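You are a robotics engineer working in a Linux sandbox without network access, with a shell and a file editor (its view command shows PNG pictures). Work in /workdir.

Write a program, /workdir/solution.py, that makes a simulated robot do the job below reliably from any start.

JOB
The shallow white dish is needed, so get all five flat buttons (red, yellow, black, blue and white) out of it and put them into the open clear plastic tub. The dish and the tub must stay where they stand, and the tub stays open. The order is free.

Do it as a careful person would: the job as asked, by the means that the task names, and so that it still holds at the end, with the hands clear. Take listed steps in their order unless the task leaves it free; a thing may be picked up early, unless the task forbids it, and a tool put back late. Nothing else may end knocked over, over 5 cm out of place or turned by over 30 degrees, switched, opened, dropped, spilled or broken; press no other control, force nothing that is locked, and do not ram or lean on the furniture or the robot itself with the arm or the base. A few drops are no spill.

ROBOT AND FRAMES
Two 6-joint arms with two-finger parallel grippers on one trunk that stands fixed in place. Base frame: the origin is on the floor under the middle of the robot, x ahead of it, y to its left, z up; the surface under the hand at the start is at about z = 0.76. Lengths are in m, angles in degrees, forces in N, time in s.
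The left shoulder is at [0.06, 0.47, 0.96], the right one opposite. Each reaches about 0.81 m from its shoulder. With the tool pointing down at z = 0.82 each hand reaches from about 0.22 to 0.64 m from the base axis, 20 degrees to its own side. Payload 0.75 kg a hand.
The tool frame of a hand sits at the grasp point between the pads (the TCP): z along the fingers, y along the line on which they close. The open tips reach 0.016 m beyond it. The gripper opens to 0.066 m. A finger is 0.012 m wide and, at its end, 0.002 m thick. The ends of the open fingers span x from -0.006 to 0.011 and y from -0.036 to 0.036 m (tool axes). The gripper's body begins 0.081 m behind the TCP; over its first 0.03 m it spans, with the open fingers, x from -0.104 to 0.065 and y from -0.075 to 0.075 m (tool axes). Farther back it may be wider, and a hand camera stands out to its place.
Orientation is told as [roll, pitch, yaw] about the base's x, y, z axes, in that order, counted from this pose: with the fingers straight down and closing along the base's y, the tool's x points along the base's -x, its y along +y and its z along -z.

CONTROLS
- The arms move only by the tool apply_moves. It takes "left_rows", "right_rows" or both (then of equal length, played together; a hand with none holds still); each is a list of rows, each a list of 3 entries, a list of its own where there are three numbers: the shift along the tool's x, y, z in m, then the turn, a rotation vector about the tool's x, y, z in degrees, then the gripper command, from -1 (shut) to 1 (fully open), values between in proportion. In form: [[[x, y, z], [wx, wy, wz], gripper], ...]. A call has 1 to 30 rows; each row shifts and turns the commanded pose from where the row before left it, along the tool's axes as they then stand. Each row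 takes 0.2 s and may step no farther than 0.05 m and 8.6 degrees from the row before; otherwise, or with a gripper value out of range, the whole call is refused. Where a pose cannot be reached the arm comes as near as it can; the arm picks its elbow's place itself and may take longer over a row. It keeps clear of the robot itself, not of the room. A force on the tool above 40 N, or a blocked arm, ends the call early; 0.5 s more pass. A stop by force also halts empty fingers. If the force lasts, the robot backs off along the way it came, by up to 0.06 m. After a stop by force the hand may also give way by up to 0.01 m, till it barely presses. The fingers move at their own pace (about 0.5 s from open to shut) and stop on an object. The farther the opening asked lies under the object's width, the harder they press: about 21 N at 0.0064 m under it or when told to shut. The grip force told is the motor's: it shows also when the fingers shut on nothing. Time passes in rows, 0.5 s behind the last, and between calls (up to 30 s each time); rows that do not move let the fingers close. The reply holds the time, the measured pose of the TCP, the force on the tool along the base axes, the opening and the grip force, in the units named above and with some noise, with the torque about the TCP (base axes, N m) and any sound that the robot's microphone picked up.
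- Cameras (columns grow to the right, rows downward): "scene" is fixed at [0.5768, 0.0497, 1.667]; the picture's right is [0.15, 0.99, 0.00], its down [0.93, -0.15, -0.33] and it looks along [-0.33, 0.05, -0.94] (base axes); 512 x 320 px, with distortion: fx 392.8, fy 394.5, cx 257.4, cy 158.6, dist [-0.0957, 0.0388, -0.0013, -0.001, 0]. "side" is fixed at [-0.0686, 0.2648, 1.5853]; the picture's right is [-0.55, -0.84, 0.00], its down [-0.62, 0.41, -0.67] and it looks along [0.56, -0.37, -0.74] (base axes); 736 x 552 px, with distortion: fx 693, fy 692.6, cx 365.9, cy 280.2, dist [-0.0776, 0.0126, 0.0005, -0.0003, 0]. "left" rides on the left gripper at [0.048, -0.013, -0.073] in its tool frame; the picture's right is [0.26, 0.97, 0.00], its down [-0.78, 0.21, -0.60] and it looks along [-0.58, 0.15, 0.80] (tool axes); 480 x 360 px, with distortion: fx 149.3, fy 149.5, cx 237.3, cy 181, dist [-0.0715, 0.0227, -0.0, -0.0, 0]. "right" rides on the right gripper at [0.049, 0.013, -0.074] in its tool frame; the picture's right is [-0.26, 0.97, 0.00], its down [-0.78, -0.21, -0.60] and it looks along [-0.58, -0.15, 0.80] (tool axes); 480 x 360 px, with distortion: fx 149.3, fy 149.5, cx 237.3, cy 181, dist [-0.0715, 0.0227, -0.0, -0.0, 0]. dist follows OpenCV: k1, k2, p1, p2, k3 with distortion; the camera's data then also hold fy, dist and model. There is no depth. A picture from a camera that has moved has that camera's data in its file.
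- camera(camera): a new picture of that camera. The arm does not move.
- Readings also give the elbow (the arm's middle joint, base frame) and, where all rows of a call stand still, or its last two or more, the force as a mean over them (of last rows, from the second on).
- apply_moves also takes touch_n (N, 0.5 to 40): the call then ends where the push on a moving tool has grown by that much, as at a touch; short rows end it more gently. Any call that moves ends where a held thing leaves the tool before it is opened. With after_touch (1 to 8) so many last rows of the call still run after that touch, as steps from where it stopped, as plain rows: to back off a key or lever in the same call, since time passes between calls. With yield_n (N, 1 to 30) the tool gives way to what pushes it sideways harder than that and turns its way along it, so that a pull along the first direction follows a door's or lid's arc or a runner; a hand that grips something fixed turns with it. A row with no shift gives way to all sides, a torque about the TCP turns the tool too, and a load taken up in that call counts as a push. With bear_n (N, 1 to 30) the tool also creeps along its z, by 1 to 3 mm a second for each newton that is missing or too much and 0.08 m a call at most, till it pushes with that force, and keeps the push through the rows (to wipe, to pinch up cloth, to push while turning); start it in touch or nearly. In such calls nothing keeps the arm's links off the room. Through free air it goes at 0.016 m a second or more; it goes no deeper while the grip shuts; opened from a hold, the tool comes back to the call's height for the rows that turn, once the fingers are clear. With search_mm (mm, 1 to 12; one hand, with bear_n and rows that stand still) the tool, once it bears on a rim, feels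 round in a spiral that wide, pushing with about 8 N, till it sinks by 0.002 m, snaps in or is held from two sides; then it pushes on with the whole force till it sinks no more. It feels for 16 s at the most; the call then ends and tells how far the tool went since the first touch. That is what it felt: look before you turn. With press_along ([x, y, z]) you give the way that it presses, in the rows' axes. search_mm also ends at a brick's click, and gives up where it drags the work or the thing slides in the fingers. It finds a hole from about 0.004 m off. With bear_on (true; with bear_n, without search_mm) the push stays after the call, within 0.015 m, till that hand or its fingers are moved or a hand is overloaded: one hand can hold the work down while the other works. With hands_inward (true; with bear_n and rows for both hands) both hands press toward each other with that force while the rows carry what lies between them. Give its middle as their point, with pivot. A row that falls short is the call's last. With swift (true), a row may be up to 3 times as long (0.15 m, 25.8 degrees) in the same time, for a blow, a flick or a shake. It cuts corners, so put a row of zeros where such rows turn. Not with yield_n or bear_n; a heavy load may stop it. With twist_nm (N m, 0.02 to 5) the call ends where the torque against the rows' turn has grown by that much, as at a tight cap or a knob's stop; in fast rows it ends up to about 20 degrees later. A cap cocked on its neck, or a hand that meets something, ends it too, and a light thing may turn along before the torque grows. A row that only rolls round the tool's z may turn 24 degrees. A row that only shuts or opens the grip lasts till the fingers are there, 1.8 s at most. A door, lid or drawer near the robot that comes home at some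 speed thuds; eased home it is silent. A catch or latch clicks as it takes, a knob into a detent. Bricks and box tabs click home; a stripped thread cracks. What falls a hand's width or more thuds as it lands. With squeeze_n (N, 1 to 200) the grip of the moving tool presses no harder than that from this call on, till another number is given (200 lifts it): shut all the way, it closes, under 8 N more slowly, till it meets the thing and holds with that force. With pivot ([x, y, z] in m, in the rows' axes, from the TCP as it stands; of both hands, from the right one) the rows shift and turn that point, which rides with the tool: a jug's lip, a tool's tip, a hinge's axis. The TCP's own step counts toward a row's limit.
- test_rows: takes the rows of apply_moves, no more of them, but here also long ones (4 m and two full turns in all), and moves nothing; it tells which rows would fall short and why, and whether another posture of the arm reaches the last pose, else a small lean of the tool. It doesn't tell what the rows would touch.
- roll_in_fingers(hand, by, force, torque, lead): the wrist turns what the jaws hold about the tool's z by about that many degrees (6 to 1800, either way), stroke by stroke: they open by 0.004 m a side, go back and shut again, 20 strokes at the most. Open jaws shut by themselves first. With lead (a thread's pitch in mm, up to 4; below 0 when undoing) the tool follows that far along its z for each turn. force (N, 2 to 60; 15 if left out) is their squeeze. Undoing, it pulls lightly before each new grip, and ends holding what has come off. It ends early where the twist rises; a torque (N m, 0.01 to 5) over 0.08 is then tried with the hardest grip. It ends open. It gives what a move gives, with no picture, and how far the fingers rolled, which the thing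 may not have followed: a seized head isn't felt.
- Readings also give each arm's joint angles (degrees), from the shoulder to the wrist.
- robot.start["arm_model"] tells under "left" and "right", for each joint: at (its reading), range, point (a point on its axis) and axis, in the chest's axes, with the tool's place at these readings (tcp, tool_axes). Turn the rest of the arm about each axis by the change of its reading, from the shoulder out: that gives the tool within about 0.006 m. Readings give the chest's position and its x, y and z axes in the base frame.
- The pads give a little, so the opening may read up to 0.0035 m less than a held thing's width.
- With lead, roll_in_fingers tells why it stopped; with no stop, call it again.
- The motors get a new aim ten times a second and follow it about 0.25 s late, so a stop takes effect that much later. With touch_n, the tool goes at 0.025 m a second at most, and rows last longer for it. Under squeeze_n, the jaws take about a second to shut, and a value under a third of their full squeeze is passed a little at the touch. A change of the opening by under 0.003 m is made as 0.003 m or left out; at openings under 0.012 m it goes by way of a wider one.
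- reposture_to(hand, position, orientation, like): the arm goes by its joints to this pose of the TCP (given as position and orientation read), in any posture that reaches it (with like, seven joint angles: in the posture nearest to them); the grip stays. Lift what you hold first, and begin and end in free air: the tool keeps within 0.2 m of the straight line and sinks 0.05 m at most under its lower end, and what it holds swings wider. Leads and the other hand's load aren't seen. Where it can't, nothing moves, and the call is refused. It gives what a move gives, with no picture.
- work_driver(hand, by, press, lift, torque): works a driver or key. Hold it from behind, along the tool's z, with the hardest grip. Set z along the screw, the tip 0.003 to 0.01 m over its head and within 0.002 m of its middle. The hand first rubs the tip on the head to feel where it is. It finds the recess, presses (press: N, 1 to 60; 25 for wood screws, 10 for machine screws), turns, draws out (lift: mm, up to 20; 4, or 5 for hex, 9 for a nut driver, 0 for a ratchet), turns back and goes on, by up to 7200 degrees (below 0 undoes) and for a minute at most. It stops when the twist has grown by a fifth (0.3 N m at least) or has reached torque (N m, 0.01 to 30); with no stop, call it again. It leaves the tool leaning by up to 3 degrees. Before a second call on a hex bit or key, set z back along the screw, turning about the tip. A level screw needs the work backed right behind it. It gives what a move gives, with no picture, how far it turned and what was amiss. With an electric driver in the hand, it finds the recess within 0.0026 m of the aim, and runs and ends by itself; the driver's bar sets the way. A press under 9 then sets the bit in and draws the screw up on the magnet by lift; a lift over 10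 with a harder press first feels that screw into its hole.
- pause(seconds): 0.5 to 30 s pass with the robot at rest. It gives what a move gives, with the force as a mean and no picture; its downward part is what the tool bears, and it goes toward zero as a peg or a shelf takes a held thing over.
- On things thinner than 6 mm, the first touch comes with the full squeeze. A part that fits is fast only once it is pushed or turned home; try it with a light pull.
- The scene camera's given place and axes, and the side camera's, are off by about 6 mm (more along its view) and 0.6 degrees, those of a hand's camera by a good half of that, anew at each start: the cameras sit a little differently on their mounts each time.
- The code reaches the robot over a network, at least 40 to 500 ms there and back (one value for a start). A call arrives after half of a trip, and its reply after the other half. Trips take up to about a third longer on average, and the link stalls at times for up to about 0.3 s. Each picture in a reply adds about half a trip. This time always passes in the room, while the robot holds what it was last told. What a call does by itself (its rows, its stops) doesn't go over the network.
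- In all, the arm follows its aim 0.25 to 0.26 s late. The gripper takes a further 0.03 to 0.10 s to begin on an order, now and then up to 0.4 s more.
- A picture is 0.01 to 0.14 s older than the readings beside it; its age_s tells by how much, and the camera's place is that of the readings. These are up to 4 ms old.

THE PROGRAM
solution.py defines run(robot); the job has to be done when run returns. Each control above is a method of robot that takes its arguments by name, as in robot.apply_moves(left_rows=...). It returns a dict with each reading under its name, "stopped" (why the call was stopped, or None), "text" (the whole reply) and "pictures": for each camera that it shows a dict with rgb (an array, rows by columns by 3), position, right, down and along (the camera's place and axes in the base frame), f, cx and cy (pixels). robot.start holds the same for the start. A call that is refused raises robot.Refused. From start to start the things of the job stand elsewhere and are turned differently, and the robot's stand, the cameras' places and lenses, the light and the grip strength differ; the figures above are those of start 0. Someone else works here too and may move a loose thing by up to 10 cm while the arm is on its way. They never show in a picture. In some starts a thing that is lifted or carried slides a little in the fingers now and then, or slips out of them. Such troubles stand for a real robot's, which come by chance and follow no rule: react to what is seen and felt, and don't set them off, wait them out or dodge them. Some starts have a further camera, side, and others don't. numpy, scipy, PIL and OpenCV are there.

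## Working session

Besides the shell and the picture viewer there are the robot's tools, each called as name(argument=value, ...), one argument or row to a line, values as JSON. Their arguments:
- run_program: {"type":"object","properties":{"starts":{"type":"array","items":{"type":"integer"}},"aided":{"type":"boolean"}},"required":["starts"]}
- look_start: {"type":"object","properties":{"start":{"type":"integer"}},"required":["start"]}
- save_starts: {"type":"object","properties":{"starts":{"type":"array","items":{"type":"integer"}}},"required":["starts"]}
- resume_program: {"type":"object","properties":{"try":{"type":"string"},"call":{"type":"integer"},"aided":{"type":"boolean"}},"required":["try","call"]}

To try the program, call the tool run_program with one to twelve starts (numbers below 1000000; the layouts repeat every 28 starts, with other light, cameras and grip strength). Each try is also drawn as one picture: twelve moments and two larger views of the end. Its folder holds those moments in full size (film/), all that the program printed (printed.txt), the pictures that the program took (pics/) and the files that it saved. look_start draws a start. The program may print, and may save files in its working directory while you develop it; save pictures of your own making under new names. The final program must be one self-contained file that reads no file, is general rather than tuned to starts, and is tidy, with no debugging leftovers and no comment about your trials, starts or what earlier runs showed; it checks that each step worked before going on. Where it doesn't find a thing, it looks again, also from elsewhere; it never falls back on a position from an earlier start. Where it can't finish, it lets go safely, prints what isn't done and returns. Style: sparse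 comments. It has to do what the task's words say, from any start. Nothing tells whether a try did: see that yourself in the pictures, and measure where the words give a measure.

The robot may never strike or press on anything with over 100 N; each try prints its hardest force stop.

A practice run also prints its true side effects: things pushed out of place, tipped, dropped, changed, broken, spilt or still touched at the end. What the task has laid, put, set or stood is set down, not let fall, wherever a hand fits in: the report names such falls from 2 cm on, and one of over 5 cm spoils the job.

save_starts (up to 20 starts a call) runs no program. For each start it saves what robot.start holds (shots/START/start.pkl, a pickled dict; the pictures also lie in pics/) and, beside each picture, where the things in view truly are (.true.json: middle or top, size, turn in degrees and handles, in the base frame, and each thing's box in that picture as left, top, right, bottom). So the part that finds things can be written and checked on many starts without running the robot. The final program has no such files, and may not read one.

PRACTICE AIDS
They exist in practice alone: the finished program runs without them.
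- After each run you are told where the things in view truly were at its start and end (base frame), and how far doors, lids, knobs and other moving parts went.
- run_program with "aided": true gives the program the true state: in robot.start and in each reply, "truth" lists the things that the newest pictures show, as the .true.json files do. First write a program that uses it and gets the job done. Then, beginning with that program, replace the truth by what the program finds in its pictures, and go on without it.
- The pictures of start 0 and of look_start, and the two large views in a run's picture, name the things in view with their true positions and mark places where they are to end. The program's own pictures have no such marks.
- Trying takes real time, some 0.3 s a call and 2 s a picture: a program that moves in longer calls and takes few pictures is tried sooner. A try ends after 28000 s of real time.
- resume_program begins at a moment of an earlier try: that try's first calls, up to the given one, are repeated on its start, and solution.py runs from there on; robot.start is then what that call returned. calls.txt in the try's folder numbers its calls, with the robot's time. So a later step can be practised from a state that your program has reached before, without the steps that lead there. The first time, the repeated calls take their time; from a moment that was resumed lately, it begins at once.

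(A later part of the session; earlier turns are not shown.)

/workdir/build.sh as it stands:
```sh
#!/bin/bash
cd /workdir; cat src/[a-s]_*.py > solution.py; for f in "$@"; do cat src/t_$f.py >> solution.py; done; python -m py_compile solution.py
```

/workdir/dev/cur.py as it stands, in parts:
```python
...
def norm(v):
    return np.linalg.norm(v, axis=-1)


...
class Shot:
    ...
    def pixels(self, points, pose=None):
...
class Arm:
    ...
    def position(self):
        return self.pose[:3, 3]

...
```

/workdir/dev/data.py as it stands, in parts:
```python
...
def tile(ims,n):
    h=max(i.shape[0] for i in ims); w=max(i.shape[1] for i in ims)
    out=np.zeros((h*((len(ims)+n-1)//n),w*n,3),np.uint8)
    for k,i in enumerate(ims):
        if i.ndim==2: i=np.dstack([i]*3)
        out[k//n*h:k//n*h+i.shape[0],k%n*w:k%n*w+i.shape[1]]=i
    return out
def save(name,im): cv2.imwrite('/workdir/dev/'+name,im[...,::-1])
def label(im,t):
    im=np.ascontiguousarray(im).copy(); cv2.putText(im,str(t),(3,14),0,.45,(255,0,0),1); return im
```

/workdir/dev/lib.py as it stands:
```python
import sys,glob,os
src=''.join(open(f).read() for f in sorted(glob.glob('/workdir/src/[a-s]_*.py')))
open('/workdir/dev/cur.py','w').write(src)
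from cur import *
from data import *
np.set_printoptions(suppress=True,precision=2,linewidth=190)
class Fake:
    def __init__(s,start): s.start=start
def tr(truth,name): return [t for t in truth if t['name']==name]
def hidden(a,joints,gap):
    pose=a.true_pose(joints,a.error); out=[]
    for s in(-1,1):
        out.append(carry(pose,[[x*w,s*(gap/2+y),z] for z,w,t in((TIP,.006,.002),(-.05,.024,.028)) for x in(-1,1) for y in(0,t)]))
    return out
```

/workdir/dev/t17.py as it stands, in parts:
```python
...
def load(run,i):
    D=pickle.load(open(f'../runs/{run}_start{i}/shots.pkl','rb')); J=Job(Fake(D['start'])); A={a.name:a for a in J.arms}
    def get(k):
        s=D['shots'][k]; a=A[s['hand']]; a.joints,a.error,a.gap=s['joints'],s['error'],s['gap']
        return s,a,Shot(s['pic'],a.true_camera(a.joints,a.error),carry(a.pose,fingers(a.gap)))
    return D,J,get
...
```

```bash
cd /workdir; ./build.sh debug; grep -E 'look .|search|dismiss' runs/019_start86/log.txt | tail -32 | cut -c1-140; cd dev; cat > t28.py <<'E'
from t17 import *
D,J,get=load('019',86); ims=[]
ks=[k for k,s in enumerate(D['shots']) if s['n']>290 and any(t['name']=='button' and t['tilt']==90 for t in s['truth'])]
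for k in ks:
    s,a,shot=get(k)
    if norm(a.position[:2]-[.39,.11])>.07: continue
    c=shot.pixels(np.array([.379,.127,.772])).astype(int); x0,y0=c[0]-35,c[1]-30
    im=cv2.resize(s['pic']['rgb'][y0:y0+60,x0:x0+70],None,fx=3,fy=3,interpolation=cv2.INTER_CUBIC); ims.append(label(np.uint8(255*(im/255.)**.7),(s['n'],a.name[0])))
save('v.png',tile(ims[:18],6))
E
python3 t28.py
```

```text
[244 c165] look black[272.9, 38.9]0.97
[246 c168] look black[273.3, 38.8]0.86
[276 c186] look white[408.4, 122.9]0.73 yellow[396.5, 80.9]0.98
[278 c188] look white[409.2, 123.2]0.71 yellow[396.4, 80.6]0.96
[280 c191] look white[409.1, 123.3]0.71 yellow[396.0, 79.3]0.94
[310 c215] look yellow[276.0, 38.1]0.94
[320 c219] look yellow[274.6, 35.5]0.95
[323 c221] look yellow[274.1, 35.6]0.94
[325 c224] look yellow[274.3, 35.3]0.89
[355 c243] look white[407.4, 123.2]0.69
[358 c245] look white[408.1, 123.2]0.71
[360 c248] look white[408.1, 123.2]0.65
[391 c270] look white[273.8, 40.6]0.95
[401 c274] look white[271.1, 37.7]0.97
[404 c276] look white[272.1, 38.3]0.89
[406 c279] look white[272.8, 38.6]0.93
[435 c297] dismiss ==== blue
[512 c347] look black[379.6, 127.2]0.66
[518 c353] search ==== lying [('black', [379.6, 127.2])] done ['black', 'red', 'white', 'yellow']
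[522 c355] dismiss ==== black
[598 c405] look black[378.9, 126.9]0.66
[604 c411] search ==== lying [('black', [378.9, 126.9])] done ['black', 'red', 'white', 'yellow']
[608 c413] dismiss ==== black
[611 c417] search ==== lying [('blue', [356.4, 132.4])] done ['black', 'red', 'white', 'yellow']
[617 c419] dismiss ==== blue
[695 c469] look black[379.2, 124.6]0.70
[702 c475] search ==== lying [('black', [379.2, 124.6])] done ['black', 'red', 'white', 'yellow']
[710 c478] dismiss ==== black
[787 c528] look black[379.5, 125.3]0.68
[794 c534] search ==== lying [('black', [379.5, 125.3])] done ['black', 'red', 'white', 'yellow']
[797 c536] dismiss ==== black
[880 c592] search ==== lying [] done ['black', 'red', 'white', 'yellow']
```

View /workdir/dev/v.png

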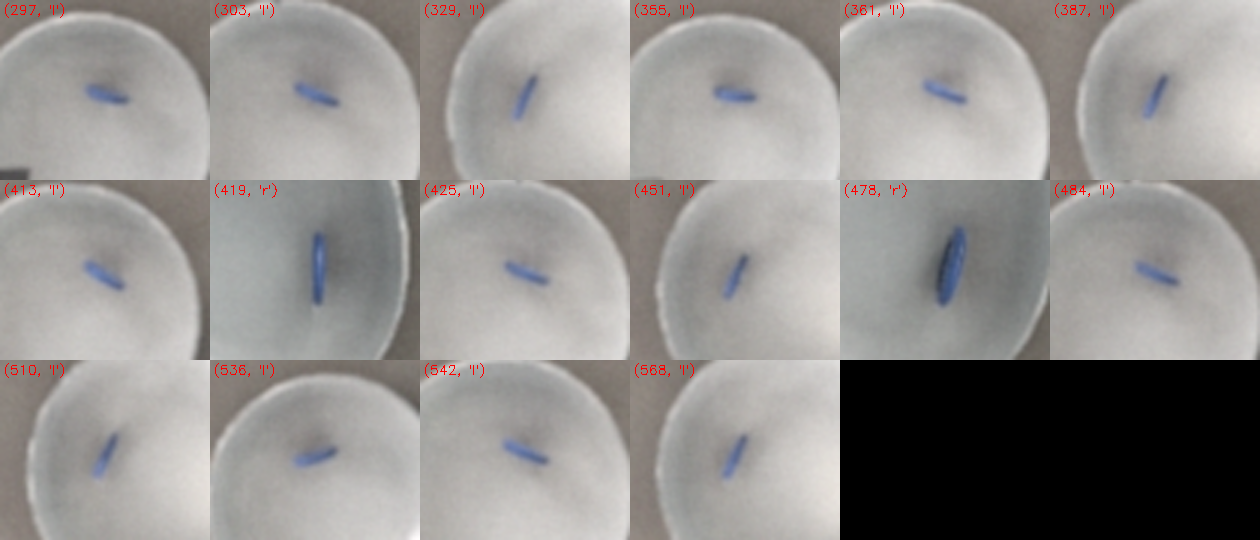

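```bash
cd /workdir; for s in 91 95 84; do grep -B12 -E 'c[1-9][0-9]*\] ==== TRUE plastic' runs/019_start$s/log.txt | grep -E 'move|grip|TRUE pl|check' | sed -E 's/ rot \[[^]]*\]//' | cut -c1-150; echo; done
```

```text
[95 c54] grip l gap 20.5 at [423.6, 148.5, 780.0] 33.5 F [4.0, -2.9, 8.9] 
[97 c55] move l to [423.6, 148.5, 825.0] yaw 0 lean 0 err [0.7, -0.7, -1.9] gap 20.5 F [-0.8, 0.6, -7.9]  
[101 c56] move l to [334.6, -39.4, 927.0] yaw -37 lean 6 err [0.7, 0.7, -1.5] gap 20.5 F [-11.7, 24.7, -5.3]  
[101 c57] check_tub from the hand [319.6, -28.9] 0.59 1.012 
[104 c58] move l to [332.7, -38.1, 801.0] yaw -35 lean 0 err [0.6, -1.0, 2.4] gap 20.5 F [-13.3, 24.4, 4.3]  
[106 c59] grip l gap 28.5 at [333.4, -39.3, 803.4] 0.1 F [-7.0, 11.7, 5.3] 
[109 c60] move l to [333.4, -39.3, 927.0] yaw -35 lean 0 err [-0.2, 0.6, -3.7] gap 28.5 F [15.1, -30.1, 2.3]  
[109 c61] ==== TRUE plastic tub [307.0, -35.0, 818.0] 55.0 0
[187 c105] grip l gap 20.3 at [444.0, 125.1, 780.0] 33.6 F [-1.6, 1.3, 7.4] 
[189 c106] move l to [444.0, 125.1, 825.0] yaw -113 lean 0 err [1.3, 0.0, -1.5] gap 20.3 F [1.6, -1.3, -9.2]  
[194 c107] move l to [336.8, -42.0, 927.0] yaw -36 lean 7 err [-0.7, 0.5, -0.9] gap 20.3 F [-12.2, 25.5, -4.2]  
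[194 c108] check_tub from the hand [321.9, -31.1] 0.63 1.004 
[198 c109] move l to [335.0, -40.3, 801.0] yaw -35 lean 0 err [-0.2, -1.8, 2.8] gap 20.3 F [-12.8, 23.5, 5.0]  
[199 c110] grip l gap 29.3 at [335.6, -42.4, 803.5] 0.0 F [-8.3, 15.8, 5.8] 
[202 c111] move l to [335.6, -42.4, 927.0] yaw -35 lean 1 err [0.8, -1.0, 0.3] gap 29.3 F [14.8, -30.2, 2.1]  
[202 c112] ==== TRUE plastic tub [309.0, -36.0, 818.0] 54.0 0

[227 c124] grip l gap 20.3 at [368.4, 84.7, 780.3] 32.9 F [1.6, 0.2, 8.2] 
[229 c125] move l to [368.4, 84.7, 825.0] yaw 90 lean 10 err [-0.2, 0.3, -2.8] gap 20.3 F [-0.1, -0.4, -10.5]  
[239 c127] move l to [368.2, -63.3, 927.0] yaw -178 lean 20 err [1.3, 0.5, 1.9] gap 20.3 F [-4.9, 7.6, 1.9]  
[239 c128] check_tub from the hand [387.9, -56.6] 0.75 0.982 
[242 c129] move l to [372.4, -65.5, 814.4] yaw -177 lean 11 err [-0.3, -1.6, 1.7] gap 20.3 F [-14.2, 23.2, 3.0]  
[244 c130] grip l gap 29.4 at [372.1, -67.1, 816.1] 0.0 F [-11.9, 17.6, 4.2] 
[246 c131] move l to [372.1, -67.1, 927.0] yaw -177 lean 12 err [-1.4, 0.3, -6.5] gap 29.4 F [17.0, -28.5, 1.4]  
[246 c132] ==== TRUE plastic tub [398.0, -63.0, 818.0] -178.0 0

[218 c129] grip l gap 20.3 at [448.8, 140.2, 780.0] 33.4 F [-3.6, 1.1, 6.9] 
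[219 c130] move l to [448.8, 140.2, 825.0] yaw -15 lean 1 err [-1.4, 1.8, -5.3] gap 20.3 F [-2.2, 2.6, -8.5]  
[227 c131] move l to [384.0, -42.5, 927.0] yaw 153 lean 15 err [1.9, -1.9, 1.5] gap 20.3 F [-16.8, 27.0, -6.2]  
[227 c132] check_tub from the hand [381.9, -42.1] 0.48 0.977 
[230 c133] move l to [381.9, -42.1, 806.5] yaw 153 lean 5 err [0.5, 0.7, -0.3] gap 20.3 F [-17.3, 26.1, 2.5]  
[231 c134] grip l gap 29.3 at [382.7, -41.9, 806.0] 0.0 F [4.6, -8.3, 7.1] 
[234 c135] move l to [382.7, -41.9, 927.0] yaw 154 lean 5 err [-1.2, 1.1, -10.9] gap 29.3 F [18.7, -29.4, 2.9]  
[234 c136] ==== TRUE plastic tub [385.0, -44.0, 818.0] 153.0 0
```

```bash
cd /workdir; ls; ls src dev; wc -l src/*.py; cat build.sh; cat dev/ed.py; cat src/a_*.py src/b_*.py
```

```text
__pycache__
build.sh
dev
pics
runs
shots
solution.py
src
src_v1
src_v2
start0
dev:
a.py
b.txt
ba.py
cands.pkl
cur.py
data.py
e1.py
e2.py
e3.py
e4.py
e5.py
ed.py
f.sh
geo.py
lag.py
lib.py
obs004_0.pkl
obs004_1.pkl
obs004_19.pkl
obs004_8.pkl
pnp.py
sheet0.png
sheet1.png
summ.py
summ.sh
t1.py
t10.py
t11.py
t12.py
t13.py
t14.py
t15.py
t16.py
t17.py
t18.py
t19.pkl
t19.py
t2.py
t20.py
t21.py
t22.py
t23.pkl
t23.py
t24.py
t25.py
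t26.py
t27.py
t28.py
t3.py
t4.py
t5.py
t6.py
t7.py
t8.py
t9.py
v.png
v2.png
z.png
z2.png

src:
a_base.py
b_see.py
c_body.py
d_arm.py
e_job.py
t_collect.py
t_debug.py
t_fric.py
   99 src/a_base.py
  244 src/b_see.py
  103 src/c_body.py
  235 src/d_arm.py
  353 src/e_job.py
   43 src/t_collect.py
   49 src/t_debug.py
   38 src/t_fric.py
 1164 total
#!/bin/bash
cd /workdir; cat src/[a-s]_*.py > solution.py; for f in "$@"; do cat src/t_$f.py >> solution.py; done; python -m py_compile solution.py
def sub(f,a,b,n=1):
    f='/workdir/src/'+{'a':'a_base.py','b':'b_see.py','c':'c_body.py','d':'d_arm.py','e':'e_job.py','t':'t_debug.py'}[f]
    s=open(f).read(); assert s.count(a)==n,(f,a,s.count(a)); open(f,'w').write(s.replace(a,b))
"""Move the five buttons from the shallow dish into the clear tub, one at a time."""

from dataclasses import dataclass
from itertools import chain

import cv2
import numpy as np
from scipy import ndimage
from scipy.optimize import least_squares

COLOURS = ("red", "yellow", "black", "blue", "white")
TABLE = 0.76
BUTTON_RADIUS, BUTTON_HEIGHT = 0.0102, 0.004
DISH_RADIUS, DISH_FLAT, DISH_FLOOR, DISH_RIM = 0.058, 0.042, TABLE + 0.004, TABLE + 0.022
TUB_FLOOR, TUB_RIM = TABLE + 0.005, TABLE + 0.116
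PLATFORM_FRONT, PLATFORM_TOP = 0.19, 0.83

TIP, PAD, WRIST, FULL_GAP, SNUG = 0.016, 0.0025, 0.2, 0.066, 0.0245
REACH, ROLL_LIMIT = 0.587, np.radians(160)
# Heights of the TCP that clear the tub and the dish, and heights of the two close looks over a grasp.
TRAVEL, SKIM, HOVER, LOW = TUB_RIM + TIP + 0.035, DISH_RIM + TIP + 0.027, 0.045, 0.013
GOOD_FALL, WORST_FALL = 0.04, 0.045
WORKSPACE = np.array([0.4, 0.0]), (0.25, 0.42)
SWEEP = [np.array([x, y]) for y in (-0.3, -0.15, 0, 0.15, 0.3) for x in (0.32, 0.46)]
# A joint trails its aim by its friction; the shoulder also sags with the arm's stretch.
FRICTION, SAG = np.radians([0.16, 1.15, 0.4, 0.12, 0.2, 0.2]), np.array([0, 0.052, 0, 0, 0, 0])
# Joint offsets, shift of the arm, shift and turn of the camera on its mount.
ERROR_SPREAD = np.r_[np.radians([0.5, 0.5, 0.5, 2.5, 2.5, 2.5]), 1e-4, 1e-4, 0.004, [0.0035] * 3, np.radians([0.4] * 3)]
TOOL_DOWN = np.diag([-1.0, 1.0, -1.0])


def norm(v):
    return np.linalg.norm(v, axis=-1)


def wrap(angle):
    return (angle + np.pi) % (2 * np.pi) - np.pi


def rotation(vector):
    return cv2.Rodrigues(np.array(vector, float))[0]


def turn_of(matrix):
    return cv2.Rodrigues(np.ascontiguousarray(matrix))[0].ravel()


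def frame(axes, position):
    pose = np.eye(4)
    pose[:3, :3], pose[:3, 3] = axes, position
    return pose


def carry(pose, points):
    return np.asarray(points) @ pose[:3, :3].T + pose[:3, 3]


def heading(angle):
    return np.stack([np.cos(angle), np.sin(angle)], -1)


def turned(xy, angle):
    return xy @ np.array([heading(angle), heading(angle + np.pi / 2)])


def at_height(xy, z):
    xy = np.asarray(xy, float)
    return np.concatenate([xy, np.full(xy.shape[:-1] + (1,), z)], -1)


def on_level(origin, ray, z):
    return origin[..., :2] + ray[..., :2] * ((z - origin[..., 2]) / ray[..., 2])[..., None]


def tool_pose(position, yaw, lean=(0.0, 0.0)):
    """Fingers down, turned by yaw, then leaned by a horizontal rotation vector."""
    return frame(rotation([*lean, 0]) @ rotation([0, 0, yaw]) @ TOOL_DOWN, position)


def yaw_and_lean(pose):
    axis = np.cross([0, 0, -1], pose[:3, 2])
    lean = axis / max(norm(axis), 1e-9) * np.arccos(np.clip(-pose[2, 2], -1, 1))
    level = rotation(-lean) @ pose[:3, :3] @ TOOL_DOWN
    return np.arctan2(level[1, 0], level[0, 0]), lean[:2]


def shifted(pose, shift):
    return frame(pose[:3, :3], pose[:3, 3] + shift)


def at_level(pose, z):
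    return frame(pose[:3, :3], at_height(pose[:2, 3], z))


def camera_pose(picture):
    u, _, v = np.linalg.svd(np.array([picture[k] for k in ("right", "down", "along")]).T)
    return frame(u @ v, picture["position"])



@dataclass(frozen=True)
class Shape:
    """A level outline: a rectangle with rounded corners, or a circle."""

    half: tuple
    corner: float

    def distance(self, points):
        beyond = np.abs(points) - (np.array(self.half) - self.corner)
        return norm(np.maximum(beyond, 0)) + np.minimum(beyond.max(-1), 0) - self.corner

    def outline(self, count):
        points = heading(np.arange(count) * 2 * np.pi / count) * np.mean(self.half)
        limit = np.array(self.half) - self.corner
        core = np.clip(points, -limit, limit)
        normals = (points - core) / norm(points - core)[:, None]
        return core + self.corner * normals, normals


BUTTON = Shape((BUTTON_RADIUS, BUTTON_RADIUS), BUTTON_RADIUS)
DISH = Shape((DISH_RADIUS, DISH_RADIUS), DISH_RADIUS)
TUB = Shape((0.0555, 0.0595), 0.022)


@dataclass
class Thing:
    shape: Shape
    xy: np.ndarray
    z: float
    yaw: float = 0.0
    score: float = 0.0
    scale: float = 1.0
    colour: str = ""
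    sighting: tuple = ()

    @property
    def point(self):
        return at_height(self.xy, self.z)

    def distance(self, points):
        """How far the points lie outside the outline, seen from above."""
        return self.shape.distance(turned(np.asarray(points)[..., :2] - self.xy, -self.yaw))


class Shot:
    """A picture, the place it was taken from and the part of it that the fingers leave free."""

    def __init__(self, picture, pose, hidden=()):
        self.pose = pose
        self.lens = np.array([picture["f"], picture.get("fy", picture["f"])])
        self.middle = np.array([picture["cx"], picture["cy"]])
        self.dist = picture.get("dist", [0] * 5)
        self.tones = cv2.GaussianBlur(np.float32(picture["rgb"]), (0, 0), 0.5) + 10
        hues = np.log(self.tones[::4, ::4].reshape(-1, 3))
        hues -= hues.mean(1, keepdims=True)
        self.cast = np.median(hues[norm(hues) <= np.percentile(norm(hues), 50)], 0)
        self.free = np.zeros(self.tones.shape[:2], np.float32)
        self.free[3:-3, 3:-3] = 1
        for corners in hidden:
            cv2.fillConvexPoly(self.free, cv2.convexHull(self.pixels(corners).round().astype(np.int32)), 0)

    def pixels(self, points, pose=None):
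        local = carry(np.linalg.inv(self.pose if pose is None else pose), points)
        x, y = np.moveaxis(local[..., :2] / np.maximum(local[..., 2:], 0.2 * norm(local)[..., None]), -1, 0)
        k1, k2, p1, p2, k3 = self.dist
        r = x * x + y * y
        bulge = 1 + r * (k1 + r * (k2 + r * k3))
        bent = np.stack([x * bulge + 2 * p1 * x * y + p2 * (r + 2 * x * x),
                         y * bulge + 2 * p2 * x * y + p1 * (r + 2 * y * y)], -1)
        return bent * self.lens + self.middle

    def grain(self, point):
        """The size of a pixel on a level surface at that point."""
        (a, b), (c, d) = self.pixels(point + 0.001 * np.eye(3)[:2]) - self.pixels(point)
        return 0.001 / max(np.sqrt(abs(a * d - b * c)), 1e-3)

    def sample(self, xy, z):
        pixels = np.float32(self.pixels(at_height(xy, z)))
        tones = cv2.remap(self.tones, pixels, None, cv2.INTER_CUBIC, borderMode=cv2.BORDER_REPLICATE)
        return np.log(np.maximum(tones, 5)), cv2.remap(self.free, pixels, None, cv2.INTER_NEAREST)

    def tone(self, thing, scales):
        """The median tone on scaled copies of the thing's outline."""
        points = turned(thing.shape.outline(40)[0], thing.yaw)
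        tones, free = self.sample(thing.xy + np.array(scales)[:, None, None] * points, thing.z)
        return np.median(tones[free >= free.max()], 0) - self.cast

    def shows(self, thing):
        return self.sample(thing.xy + thing.shape.outline(24)[0][None], thing.z)[1].mean()


def grid(centre, half, cell):
    steps = [np.arange(-n, n + 1) * cell for n in np.int32(np.broadcast_to(half, 2) / cell)]
    return np.stack(np.meshgrid(*steps, indexing="ij"), -1) + centre


def peaks(score, apart, least):
    found = np.argwhere((score == ndimage.maximum_filter(score, int(apart) | 1)) & (score > least))
    return sorted(found, key=lambda index: -score[tuple(index)])


def match(shot, shape, z, centre, half, cell, yaws=(0,), scales=(0.96, 1, 1.04), least=0.3):
    """Places at height z where edges run along the shape's outline, best first."""
    extent = 1.3 * max(shape.half) + 3 * cell
    places = grid(centre, np.add(half, extent), cell)
    tones, free = shot.sample(places, z)
    along, across = np.gradient(cv2.GaussianBlur(tones, (0, 0), 0.7), axis=(0, 1))
    weight = free / ((along ** 2 + across ** 2).sum(-1) + 3 * (0.005 * min(1, cell / 0.001)) ** 2)
    cosine, sine = (along ** 2 - across ** 2).sum(-1) * weight, (2 * along * across).sum(-1) * weight
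    trials, scores = [(yaw, scale) for yaw in yaws for scale in scales], []
    for yaw, scale in trials:
        distance = shape.distance(turned(grid(0, extent, cell), -yaw) / scale)
        angle = 2 * np.arctan2(*np.gradient(distance)[::-1])
        band = np.exp(-0.5 * (distance / (0.8 * cell)) ** 2)
        band /= band.sum()
        agreement, seen = (cv2.filter2D(cosine, -1, band * np.cos(angle)) + cv2.filter2D(sine, -1, band * np.sin(angle)),
                           cv2.filter2D(free, -1, band))
        scores.append(agreement / np.maximum(seen, 0.7))
    best, which = np.max(scores, 0), np.argmax(scores, 0)
    return [Thing(shape, places[i, j], z, trials[which[i, j]][0], float(best[i, j]), trials[which[i, j]][1])
            for i, j in peaks(best, 1.2 * shape.half[0] / cell, least) if (np.abs(places[i, j] - centre) <= half).all()]


def sharpen(shot, thing):
    """Fit the thing's outline to the nearest edges; returns the share of it that they confirm."""
    grain = shot.grain(thing.point)
    points, normals = thing.shape.outline(96 if thing.shape != BUTTON else 32)
    size = np.mean(thing.shape.half)
    for width in (3.0, 2.0, 1.5):
        arms, out = turned(points, thing.yaw), turned(normals, thing.yaw)
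        span = max(width * grain, 0.02 * width * size)
        offsets = np.linspace(-span, span, 25)
        tones, free = shot.sample((thing.xy + thing.scale * arms)[:, None] + offsets[:, None] * out[:, None], thing.z)
        strength = norm(np.gradient(ndimage.gaussian_filter1d(np.exp(tones), 1, axis=1), axis=1))
        edges = offsets[(strength * np.exp(-0.7 * (offsets / span) ** 2)).argmax(1)]
        effect = np.c_[out, arms[:, 0] * out[:, 1] - arms[:, 1] * out[:, 0], (arms * out).sum(1)]
        miss, seen, tolerance = edges, free.min(1), max(0.5 * grain, 0.012 * size)
        for _ in range(5):
            weighed = effect.T * seen / (1 + (miss / tolerance) ** 2)
            change = np.linalg.solve(weighed @ effect + np.diag([0.1, 0.1, size ** 2, size ** 2]), weighed @ edges)
            miss = edges - effect @ change
        thing.xy, thing.yaw, thing.scale = thing.xy + change[:2], thing.yaw + change[2], thing.scale + change[3]
    return float(np.mean(seen * (np.abs(miss) < 1.5 * tolerance)))


def pale_rims(shot, z, centre, half, others):
    """Places ringed by a bright ridge, as a white button's rim shows on a white ground."""
    cell = 0.0007
    places = grid(centre, np.add(half, 0.016), cell)
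    tones, free = shot.sample(places, z)
    grey, free = tones.mean(-1), cv2.erode(free, np.ones((5, 5)))
    for other in others:
        free[other.distance(places) < 0.002] = 0
    around = cv2.GaussianBlur(grey * free, (0, 0), 2.5) / (cv2.GaussianBlur(free, (0, 0), 2.5) + 1e-6)
    detail = free * np.tanh((grey - around) / 0.06)
    radius = norm(grid(0, 0.013, cell))
    inner, rim, outer = (np.exp(-((radius - ring) / 0.0014) ** 2) for ring in (0.0064, 0.0088, 0.0111))
    ridge = rim - 0.6 * outer - 0.35 * inner
    energy = cv2.filter2D(detail ** 2 + 0.15 ** 2, -1, np.float32((radius > 0.005) & (radius < 0.0125)))
    score = cv2.filter2D(detail, -1, ridge) / np.sqrt(energy * (ridge ** 2).sum())
    found = []
    for i, j in peaks(score, 0.012 / cell, 0.44):
        if norm(places[i, j] - centre) <= half:
            near = np.s_[i - 3:i + 4, j - 3:j + 4]
            weight = np.maximum(score[near] - 0.6 * score[i, j], 0).ravel()
            middle = np.average(places[near].reshape(-1, 2), 0, weight)
            found.append(Thing(BUTTON, middle, z, score=float(score[i, j]), colour="white"))
    return found


def find_dish(shot, centre, half):
    for dish in match(shot, DISH, DISH_RIM, centre, half, 0.002, least=0.7)[:3]:
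        confirmed, inside = sharpen(shot, dish), shot.tone(dish, (0.7, 0.8, 0.9))
        if confirmed > 0.55 and np.ptp(inside) < 0.3 and inside.mean() > shot.tone(dish, (1.1, 1.2)).mean() + 0.1:
            return dish
    return None


def tub_rims(shot, centre, half, yaws, scales, least):
    rims = match(shot, TUB, TUB_RIM, centre, half, 0.002, yaws, scales, least)[:5]
    for rim in rims:
        rim.score *= sharpen(shot, rim) / max(float(shot.shows(rim)), 0.7)
    return sorted((rim for rim in rims if rim.score > least and abs(rim.scale - 1) < 0.08), key=lambda rim: -rim.score)


def find_tub(shot, centre, half, dish):
    for tub in tub_rims(shot, centre, half, np.radians(np.arange(0, 180, 5)), (1,), 0.52):
        red, green, blue = shot.tone(tub, (0.5, 0.7, 0.85)) - shot.tone(tub, (1.15, 1.3))
        if -0.02 < blue - red < 0.9 and -0.4 < green < 0.85 and tub.distance(dish.xy) > 0.04:
            return tub
    return None


def confirm_tub(shot, tub):
    """The tub as this picture shows it, if it stands about where it is thought to."""
    yaws = tub.yaw + np.radians([-3, 0, 3, 87, 90, 93])
    return next(iter(tub_rims(shot, tub.xy, 0.03, yaws, (0.97, 1, 1.03), 0.46)), None)


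def ground(xy, dish):
    return DISH_FLOOR if dish.distance(xy) < -0.005 else TABLE


def colour_of(shot, button, on_white):
    red, green, blue = inside = shot.tone(button, (0.5, 0.7, 0.85))
    tints = {"red": (red - green) / 0.9 - max(green - blue, 0) / 2, "yellow": (green - blue) / 0.9, "blue": blue - red}
    if max(tints.values()) > 0.3:
        return max(tints, key=tints.get)
    lighter = inside.mean() - shot.tone(button, (1.25, 1.4)).mean()
    return "white" if lighter > (-0.25 if on_white else 0.15) else "black"


def find_buttons(shot, centre, half, dish):
    """Buttons near the centre, each at the height of what it lies on, the surest last."""
    z, eye, found = DISH_FLOOR + BUTTON_HEIGHT / 2, shot.pose[:3, 3], []
    cell = float(np.clip(0.7 * shot.grain(at_height(centre, z)), 0.001, 0.0014))
    for button in match(shot, BUTTON, z, centre, half, cell, scales=(0.92, 1, 1.08), least=0.66)[:12]:
        in_dish = ground(button.xy, dish) > TABLE
        if sharpen(shot, button) > 0.7 and 0.82 < button.scale < 1.18:
            button.colour = colour_of(shot, button, in_dish)
            beside = dish.distance(on_level(eye, button.point - eye, DISH_RIM)) > 0.008
            if button.colour != "white" or (beside and not in_dish and button.score > 0.75):
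                found.append(button)
    if norm(dish.xy - centre) < np.max(half) + DISH_RADIUS:
        found += pale_rims(shot, DISH_FLOOR + BUTTON_HEIGHT, dish.xy, DISH_FLAT + 0.002, found)
    for button in found:
        z = ground(button.xy, dish) + button.z - DISH_FLOOR
        button.xy, button.z = on_level(eye, button.point - eye, z), z
    return sorted(found, key=lambda button: button.score)


def bare_table(shot, places, dish):
    """For each place of a grid, how far the plain surface that the dish stands on runs on round it."""
    cell = norm(places[1, 0] - places[0, 0])
    tones, free = shot.sample(places, TABLE)
    slope = norm(np.concatenate(np.gradient(cv2.GaussianBlur(tones, (0, 0), 1.2), axis=(0, 1)), -1))
    round_dish = np.abs(dish.distance(places) - 0.04) < 0.025
    limit = max(3.5 * np.percentile(slope[round_dish], 35), 0.02)
    marks, _ = ndimage.label(slope > limit, np.ones((3, 3)))
    edges = (marks > 0) & (np.bincount(marks.ravel())[marks] * cell ** 2 > 0.009 ** 2)
    room = ndimage.distance_transform_edt(~edges & (free > 0)) * cell
    labels, _ = ndimage.label(room > 0.012)
    return room * (labels == np.bincount(labels[round_dish & (labels > 0)], minlength=1).argmax()) * (labels > 0)
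```

```bash
cd /workdir; cat src/c_*.py src/d_*.py
```

```text
def fingers(gap):
    """The corners of each finger, in the tool frame."""
    levels = ((TIP, 0.006, 0.002), (-0.05, 0.025, 0.028))
    return np.array([[[PAD + x * width, side * (gap / 2 + y), z] for z, width, thickness in levels
                      for x in (-1, 1) for y in (0, thickness)] for side in (-1, 1)])


def tips(gap):
    return np.array([[PAD + x, side * (gap / 2 + y), TIP]
                     for x in np.linspace(-0.006, 0.006, 5) for y in (0, 0.002) for side in (-1, 1)])


def shanks(gap):
    ends, roots = fingers(gap)[:, :4].reshape(-1, 3), fingers(gap)[:, 4:].reshape(-1, 3)
    return np.concatenate([ends + share * (roots - ends) for share in (0.15, 0.3, 0.5, 0.75, 1)])


def housing():
    """Points a little ahead of the gripper's body and camera."""
    faces = ((-0.028, 0.028, 0.075, -0.075), (-0.04, 0.04, 0.075, -0.095),
             (0.02, 0.065, 0.027, -0.067), (-0.104, -0.03, 0.025, -0.088))
    return np.array([[x, y, z] for back, front, width, z in faces for x in np.linspace(back, front, 5)
                     for y in np.linspace(-width, width, int(width / 0.009) + 1)])


def whole_hand(gap):
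    return np.vstack([tips(gap), shanks(gap), housing()])


def clear_of_tub(points, tub):
    """How far the points stay from the tub on a straight way down."""
    return np.maximum(tub.distance(points), points[..., 2] - TUB_RIM).min(-1)


def clear_of_dish(points, dish):
    outside = dish.distance(points)
    wall = (DISH_RADIUS - DISH_FLAT) * np.clip((DISH_RIM - points[..., 2]) / (DISH_RIM - DISH_FLOOR), 0.15, 1)
    return np.max([outside, -outside - wall, points[..., 2] - DISH_RIM], 0).min(-1)


def angle_between(pose, other):
    return norm(turn_of(pose[:3, :3].T @ other[:3, :3]))


def lined_up(pose, other):
    return angle_between(pose, other) < np.radians(6.5) and norm(pose[:2, 3] - other[:2, 3]) < 0.012


def placed(poses, points):
    return np.einsum("nij,pj->npi", poses[:, :3, :3], points) + poses[:, None, :3, 3]


def plan_grasp(arm, xy, dish, tub, others, failed=()):
    """The way to stand over a button at xy that leaves the fingers most room: (score, pose, opening) or None."""
    now, poses, costs = arm.pose, [], []
    begun = norm(now[:2, 3] - xy) < 0.03
    stances = [(lean, -0.007 * lean) for lean in np.radians(np.arange(-30, 31, 5))] + [(0, -0.003), (0, 0.003)]
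    for yaw in np.radians(np.arange(0, 360, 7.5)):
        repeats = sum(abs(np.sin(yaw - old)) < 0.3 for old in failed)
        for lean, aside in stances:
            axes = tool_pose([0, 0, 0], yaw)[:3, :3] @ rotation([0, lean, 0])
            lowest = axes @ [PAD - 0.006 * np.sign(lean), 0, TIP]
            pose = frame(axes, np.r_[xy - (axes @ [PAD + aside, 0, TIP])[:2], ground(xy, dish) - lowest[2]])
            if arm.reaches(pose) and arm.reaches(shifted(pose, [0, 0, HOVER])):
                turn = angle_between(now, pose)
                poses.append(pose)
                costs.append(0.8 * abs(lean) + 2 * lean ** 2 + 50 * abs(aside) + 0.03 * arm.roll(pose) ** 2
                             + 0.5 * repeats + begun * (0.1 * (turn > 0.045) + 0.2 * (turn > 0.1) - 0.3))
    if not poses:
        return None
    poses, best = np.array(poses), None
    hands = placed(poses, whole_hand(FULL_GAP / 2))
    by_tub = clear_of_tub(hands, tub)
    by_robot = np.maximum(hands[..., 0] - PLATFORM_FRONT, hands[..., 2] - PLATFORM_TOP).min(-1)
    for opening in (0.028, 0.031, 0.036):
        ends = placed(poses, tips(opening))
        room = [np.full(len(poses), 0.55 + (opening / 2 - BUTTON_RADIUS) / 0.012), by_tub / 0.02, by_robot / 0.015,
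                clear_of_dish(np.hstack([ends, placed(poses, shanks(opening))]), dish) / 0.004]
        room = np.minimum(room + [other.distance(ends).min(-1) / 0.006 for other in others], 1.3)
        scores = (room.min(0) + 0.3 * room.mean(0) - costs - 100 * (by_tub < 0.006)
                  + 0.15 * (begun and opening == arm.opening))
        if best is None or scores.max() > best[0]:
            best = scores.max(), poses[scores.argmax()], opening
    return best if best[0] > -6 else None


def plan_release(arm, tub):
    """The pose that takes the fingers deepest into the tub, and how far a button falls from there."""
    spins = np.array([frame(rotation([0, 0, yaw]), 0) for yaw in np.radians(np.arange(0, 360, 15))])
    now, plans = arm.pose, []
    for place in tub.xy + turned(grid(0, 0.017, 0.008).reshape(-1, 2), tub.yaw):
        pose = arm.within_reach(tool_pose(at_height(place, TUB_RIM - 0.06), tub.yaw))
        poses = pose @ spins
        points = placed(poses, whole_hand(FULL_GAP / 2))
        outside = tub.distance(points)
        rises = TUB_RIM - np.where((outside > -0.009) & (outside < 0.016), points[..., 2], np.inf).min(-1)
        for pose, rise, tip in zip(poses, rises, points[:, :20].mean(1)):
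            fall, roll = tip[2] + rise - TUB_FLOOR, abs(arm.roll(pose))
            cost = fall + 0.2 * norm(tip[:2] - tub.xy) + 0.001 * roll ** 2 + (roll > ROLL_LIMIT)
            plans.append((cost - 0.004 * lined_up(now, pose), shifted(pose, [0, 0, rise]), fall))
    return min(plans, key=lambda plan: plan[0])[1:]
class Arm:
    """One arm, steered in true poses: it corrects for joint offsets and joint friction."""

    def __init__(self, robot, name, arms):
        self.robot, self.name, self.arms = robot, name, arms
        start = robot.start
        model = start["arm_model"][name]
        chest = frame(np.array(start["chest axes"]).T, start["chest position"])
        self.used = [j for j, (low, high) in enumerate(model["range"]) if high > low]
        self.zero = np.radians(model["at"])[self.used]
        self.points = carry(chest, model["point"])[self.used]
        axes = np.array(model["axis"])[self.used] @ chest[:3, :3].T
        self.axes = axes / norm(axes)[:, None]
        self.tool = chest @ frame(rotation(turn_of(np.array(model["tool_axes"]).T @ TOOL_DOWN)) @ TOOL_DOWN,
                                  model["tcp"])
        self.shoulder = self.points[1]
        self.side = np.sign(self.shoulder[1])
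        self.error = np.zeros(15)
        self.matches, self.touches, self.anchor = [], [], None
        self.opening, self.load = FULL_GAP, None
        self.read(start)
        self.aim, self.friction, self.reach = self.joints, FRICTION, REACH
        self.bias = -0.4 * FRICTION * (SAG > 0) - SAG * self.chain(self.joints)[1][2]
        self.mount = np.linalg.inv(self.chain(self.joints)[0]) @ camera_pose(start["pictures"][name])

    def chain(self, joints):
        motion, axes, points = np.eye(4), [], []
        for axis, point, angle in zip(self.axes, self.points, joints - self.zero):
            axes.append(motion[:3, :3] @ axis)
            points.append(carry(motion, point))
            turn = rotation(axis * angle)
            motion = motion @ frame(turn, point - turn @ point)
        pose = motion @ self.tool
        return pose, np.hstack([np.cross(axes, pose[:3, 3] - points), axes]).T

    def solve(self, goal, joints):
        for _ in range(30):
            pose, jacobian = self.chain(joints)
            miss = np.r_[goal[:3, 3] - pose[:3, 3], turn_of(goal[:3, :3] @ pose[:3, :3].T)]
            if norm(miss) < 5e-5:
                break
            step = np.linalg.solve(jacobian.T @ jacobian + 2e-5 * np.eye(6), jacobian.T @ miss)
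            joints = joints + step * min(1, 0.3 / max(norm(step), 1e-9))
            joints[2] = max(joints[2], np.radians(6))
        return joints

    def resting(self, joints):
        """The aim that holds the joints there without urging them either way."""
        return joints + self.bias + SAG * self.chain(joints)[1][2]

    def read(self, reply):
        roll, pitch, yaw = np.radians(reply[f"{self.name}_orientation"])
        axes = rotation([0, 0, yaw]) @ rotation([0, pitch, 0]) @ rotation([roll, 0, 0]) @ TOOL_DOWN
        seed = np.radians(reply[f"{self.name}_joint angles"])[self.used]
        self.joints = self.solve(frame(axes, reply[f"{self.name}_position"]), seed)
        self.gap = reply[f"{self.name}_finger_gap"]

    def true_pose(self, joints, error):
        return shifted(self.chain(joints + error[:6])[0], error[6:9])

    def true_camera(self, joints, error):
        return self.true_pose(joints, error) @ frame(rotation(error[12:]) @ self.mount[:3, :3],
                                                     self.mount[:3, 3] + error[9:12])

    @property
    def pose(self):
        return self.true_pose(self.joints, self.error)

    @property
    def position(self):
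        return self.pose[:3, 3]

    def wrist(self, pose):
        return pose[:3, 3] - WRIST * pose[:3, 2] - self.shoulder - self.error[6:9]

    def bearing(self, point):
        return np.arctan2(point[1] - self.shoulder[1], point[0] - self.shoulder[0])

    def roll(self, pose):
        wrist = self.wrist(pose)
        return wrap(yaw_and_lean(pose)[0] - np.arctan2(wrist[1], wrist[0]))

    def reaches(self, pose):
        wrist = self.wrist(pose)
        return norm(wrist) <= self.reach and norm(wrist[:2]) > 0.15 and abs(self.roll(pose)) <= ROLL_LIMIT

    def within_reach(self, pose):
        """The pose, leaned outward about its TCP as far as the arm's length demands."""
        across = np.r_[heading(self.bearing(pose[:3, 3]) - np.pi / 2), 0]
        reach = self.reach + np.interp(pose[2, 3], [SKIM, TRAVEL], [0.002, -0.012])
        for _ in range(90):
            if norm(self.wrist(pose)) <= reach:
                break
            pose = frame(rotation(across * np.radians(0.5)) @ pose[:3, :3], pose[:3, 3])
        return pose

    def line(self, begin, end, step):
        (yaw, lean), (end_yaw, end_lean) = yaw_and_lean(begin), yaw_and_lean(end)
        swing = self.bearing(end[:3, 3]) - self.bearing(begin[:3, 3]) + self.roll(end) - self.roll(begin)
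        swing += wrap(end_yaw - yaw - swing)
        shift = end[:3, 3] - begin[:3, 3]
        count = int(max(norm(shift) / step, np.hypot(swing, norm(end_lean - lean)) / np.radians(7.5))) + 1
        return [self.within_reach(tool_pose(begin[:3, 3] + s * shift, yaw + s * swing, lean + s * (end_lean - lean)))
                for s in np.arange(1, count + 1) / count]

    def move(self, *goals, step=0.04, opening=None):
        """Go along straight lines through the goals; False if the hand was stopped or held up."""
        joints, urge, aims = self.joints, self.aim - self.resting(self.joints), []
        for begin, goal in zip((self.pose, *goals), goals):
            for pose in self.line(begin, goal, step):
                wanted = self.solve(shifted(pose, -self.error[6:9]), joints + self.error[:6]) - self.error[:6]
                share = np.clip(np.abs(wanted - joints) / np.radians(0.08), 0, 1)
                joints, urge = wanted, urge + share * (np.sign(wanted - joints) * self.friction - urge)
                aims.append(self.resting(joints) + urge)
        if opening is not None:
            self.opening = opening
        if not self.play(aims + aims[-1:]):
            return False
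        if pose[2, 3] < TUB_RIM + TIP and norm(self.position - pose[:3, 3]) > 0.008:
            return False
        miss = joints - self.joints
        usual = np.clip(miss, -0.4 * FRICTION, 0.4 * FRICTION)
        self.bias = self.bias + np.clip(miss, -0.04, 0.04) - 0.75 * usual
        self.friction = np.clip(self.friction + 0.25 * usual * np.sign(urge), 0.6 * FRICTION, 1.6 * FRICTION)
        return True

    def play(self, aims):
        path = [self.aim]
        for a, b in zip(path + aims, aims):
            change = np.linalg.inv(self.chain(a)[0]) @ self.chain(b)[0]
            count = int(max(norm(change[:3, 3]) / 0.048, norm(turn_of(change[:3, :3])) / np.radians(8.4))) + 1
            path += [a + (b - a) * (k + 1) / count for k in range(count)]
        poses = [self.chain(joints)[0] for joints in path]
        changes = [np.linalg.inv(a) @ b for a, b in zip(poses, poses[1:])]
        grip = float(2 * self.opening / FULL_GAP - 1)
        rows = [[c[:3, 3].round(6).tolist(), np.degrees(turn_of(c[:3, :3])).round(4).tolist(), grip] for c in changes]
        for first in range(0, len(rows), 30):
            reply = self.robot.apply_moves(**{f"{self.name}_rows": rows[first:first + 30]})
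            self.read(reply)
            if reply["stopped"] or any("out of reach" in key for key in reply):
                self.recover(reply)
                return False
        self.aim = path[-1]
        return True

    def recover(self, reply):
        """A stop resets both arms' aims; near full stretch, friction alone may have caused it."""
        self.aim = self.resting(self.joints)
        for arm in self.arms if reply["stopped"] else ():
            arm.read(reply)
            arm.aim = arm.joints
        if norm(self.wrist(self.pose)) > self.reach - 0.015 and self.gap > 0.01:
            self.reach = max(self.reach - 0.005, REACH - 0.025)

    def grip(self, opening):
        self.opening = opening
        return self.play([self.aim] * 3)

    def holds(self):
        return self.opening == 0 and 0.014 < self.gap < 0.025

    def travel(self, goal, opening=None, tub=None):
        """Go to the goal at a height that clears the tub, or only the dish where a given tub is out of the way."""
        if not lined_up(self.pose, goal):
            high, low = ([at_level(pose, max(height, pose[2, 3])) for pose in (self.pose, goal)]
                         for height in (TRAVEL, SKIM))
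            swept = np.vstack([carry(pose, whole_hand(self.gap)) for pose in self.line(*low, 0.01)])
            way = low if tub and clear_of_tub(swept, tub) > 0.022 else high
            if not self.move(*way, opening=opening):
                return False
            if way[1][2, 3] < goal[2, 3] + 0.002:
                return True
        return self.move(goal, step=0.02, opening=opening)

    def touch_down(self, goal):
        """Sink by small steps till the fingertips rest on the ground; False if it isn't where it should be."""
        for _ in range(3):
            if not self.move(shifted(goal, [0, 0, 0.009]), step=0.004):
                return False
            if norm(self.position[:2] - goal[:2, 3]) < 0.001:
                break
        doubt = 0.003 if self.touches else 0.007
        if not self.move(at_level(self.pose, goal[2, 3] + doubt / 2 + 0.001), step=0.004):
            return False
        pose, joints, lead = self.chain(self.joints)[0], self.joints, self.aim - self.joints
        heights = [np.inf, self.position[2] - goal[2, 3]]
        for depth in np.arange(1, 12) * 0.0015:
            # Fingers that close while they touch the dish drag it along, so they narrow beforehand.
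            if self.touches and heights[-1] < 0.003:
                self.opening = min(self.opening, SNUG)
            joints = self.solve(shifted(pose, [0, 0, -depth]), joints)
            if not self.play([joints + lead]):
                return False
            heights.append(self.position[2] - goal[2, 3])
            if heights[-3] - heights[-1] < 0.0007:
                return self.play([self.joints + lead]) and heights[-1] < doubt
        return False

    def lift(self, height):
        eased = (shifted(self.pose, [0, 0, rise]) for rise in (0.002, 0.006))
        return self.move(*eased, at_level(self.pose, height), step=0.02)

    def shot(self):
        picture = self.robot.camera(camera=self.name)["pictures"][self.name]
        self.joints = self.solve(camera_pose(picture) @ np.linalg.inv(self.mount), self.joints)
        return Shot(picture, self.true_camera(self.joints, self.error), carry(self.pose, fingers(self.gap)))

    def sight(self, shot, thing):
        thing.sighting = self, self.joints, carry(np.linalg.inv(shot.pose), thing.point), thing.z

    def locate(self, sighting, error):
        _, joints, ray, z = sighting
        camera = self.true_camera(joints, error)
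        return on_level(camera[:3, 3], camera[:3, :3] @ ray, z)

    def compare(self, sighting, other):
        if norm(self.locate(sighting, self.error) - self.locate(other, self.error)) < 0.025:
            self.matches.append((sighting, other))

    def calibrate(self):
        """Find the errors under which repeated sightings agree and touches lie on the ground."""
        pinned = self.error * np.isin(np.arange(15), (6, 7))

        def misses(weighed):
            error = pinned + weighed * ERROR_SPREAD
            apart = [(self.locate(a, error) - self.locate(b, error)) / 0.0007 for a, b in self.matches]
            above = [(carry(self.true_pose(joints, error), tips(gap))[:, 2].min() - z) / 0.001
                     for joints, gap, z in self.touches]
            seen = np.r_[np.ravel(apart), above]
            return np.r_[np.sign(seen) * np.sqrt(4 * np.log1p(seen ** 2 / 4)), weighed]

        self.error = pinned + least_squares(misses, (self.error - pinned) / ERROR_SPREAD, max_nfev=12).x * ERROR_SPREAD
        if self.anchor:
            sighting, xy = self.anchor
            self.error[6:8] += xy - self.locate(sighting, self.error)
```

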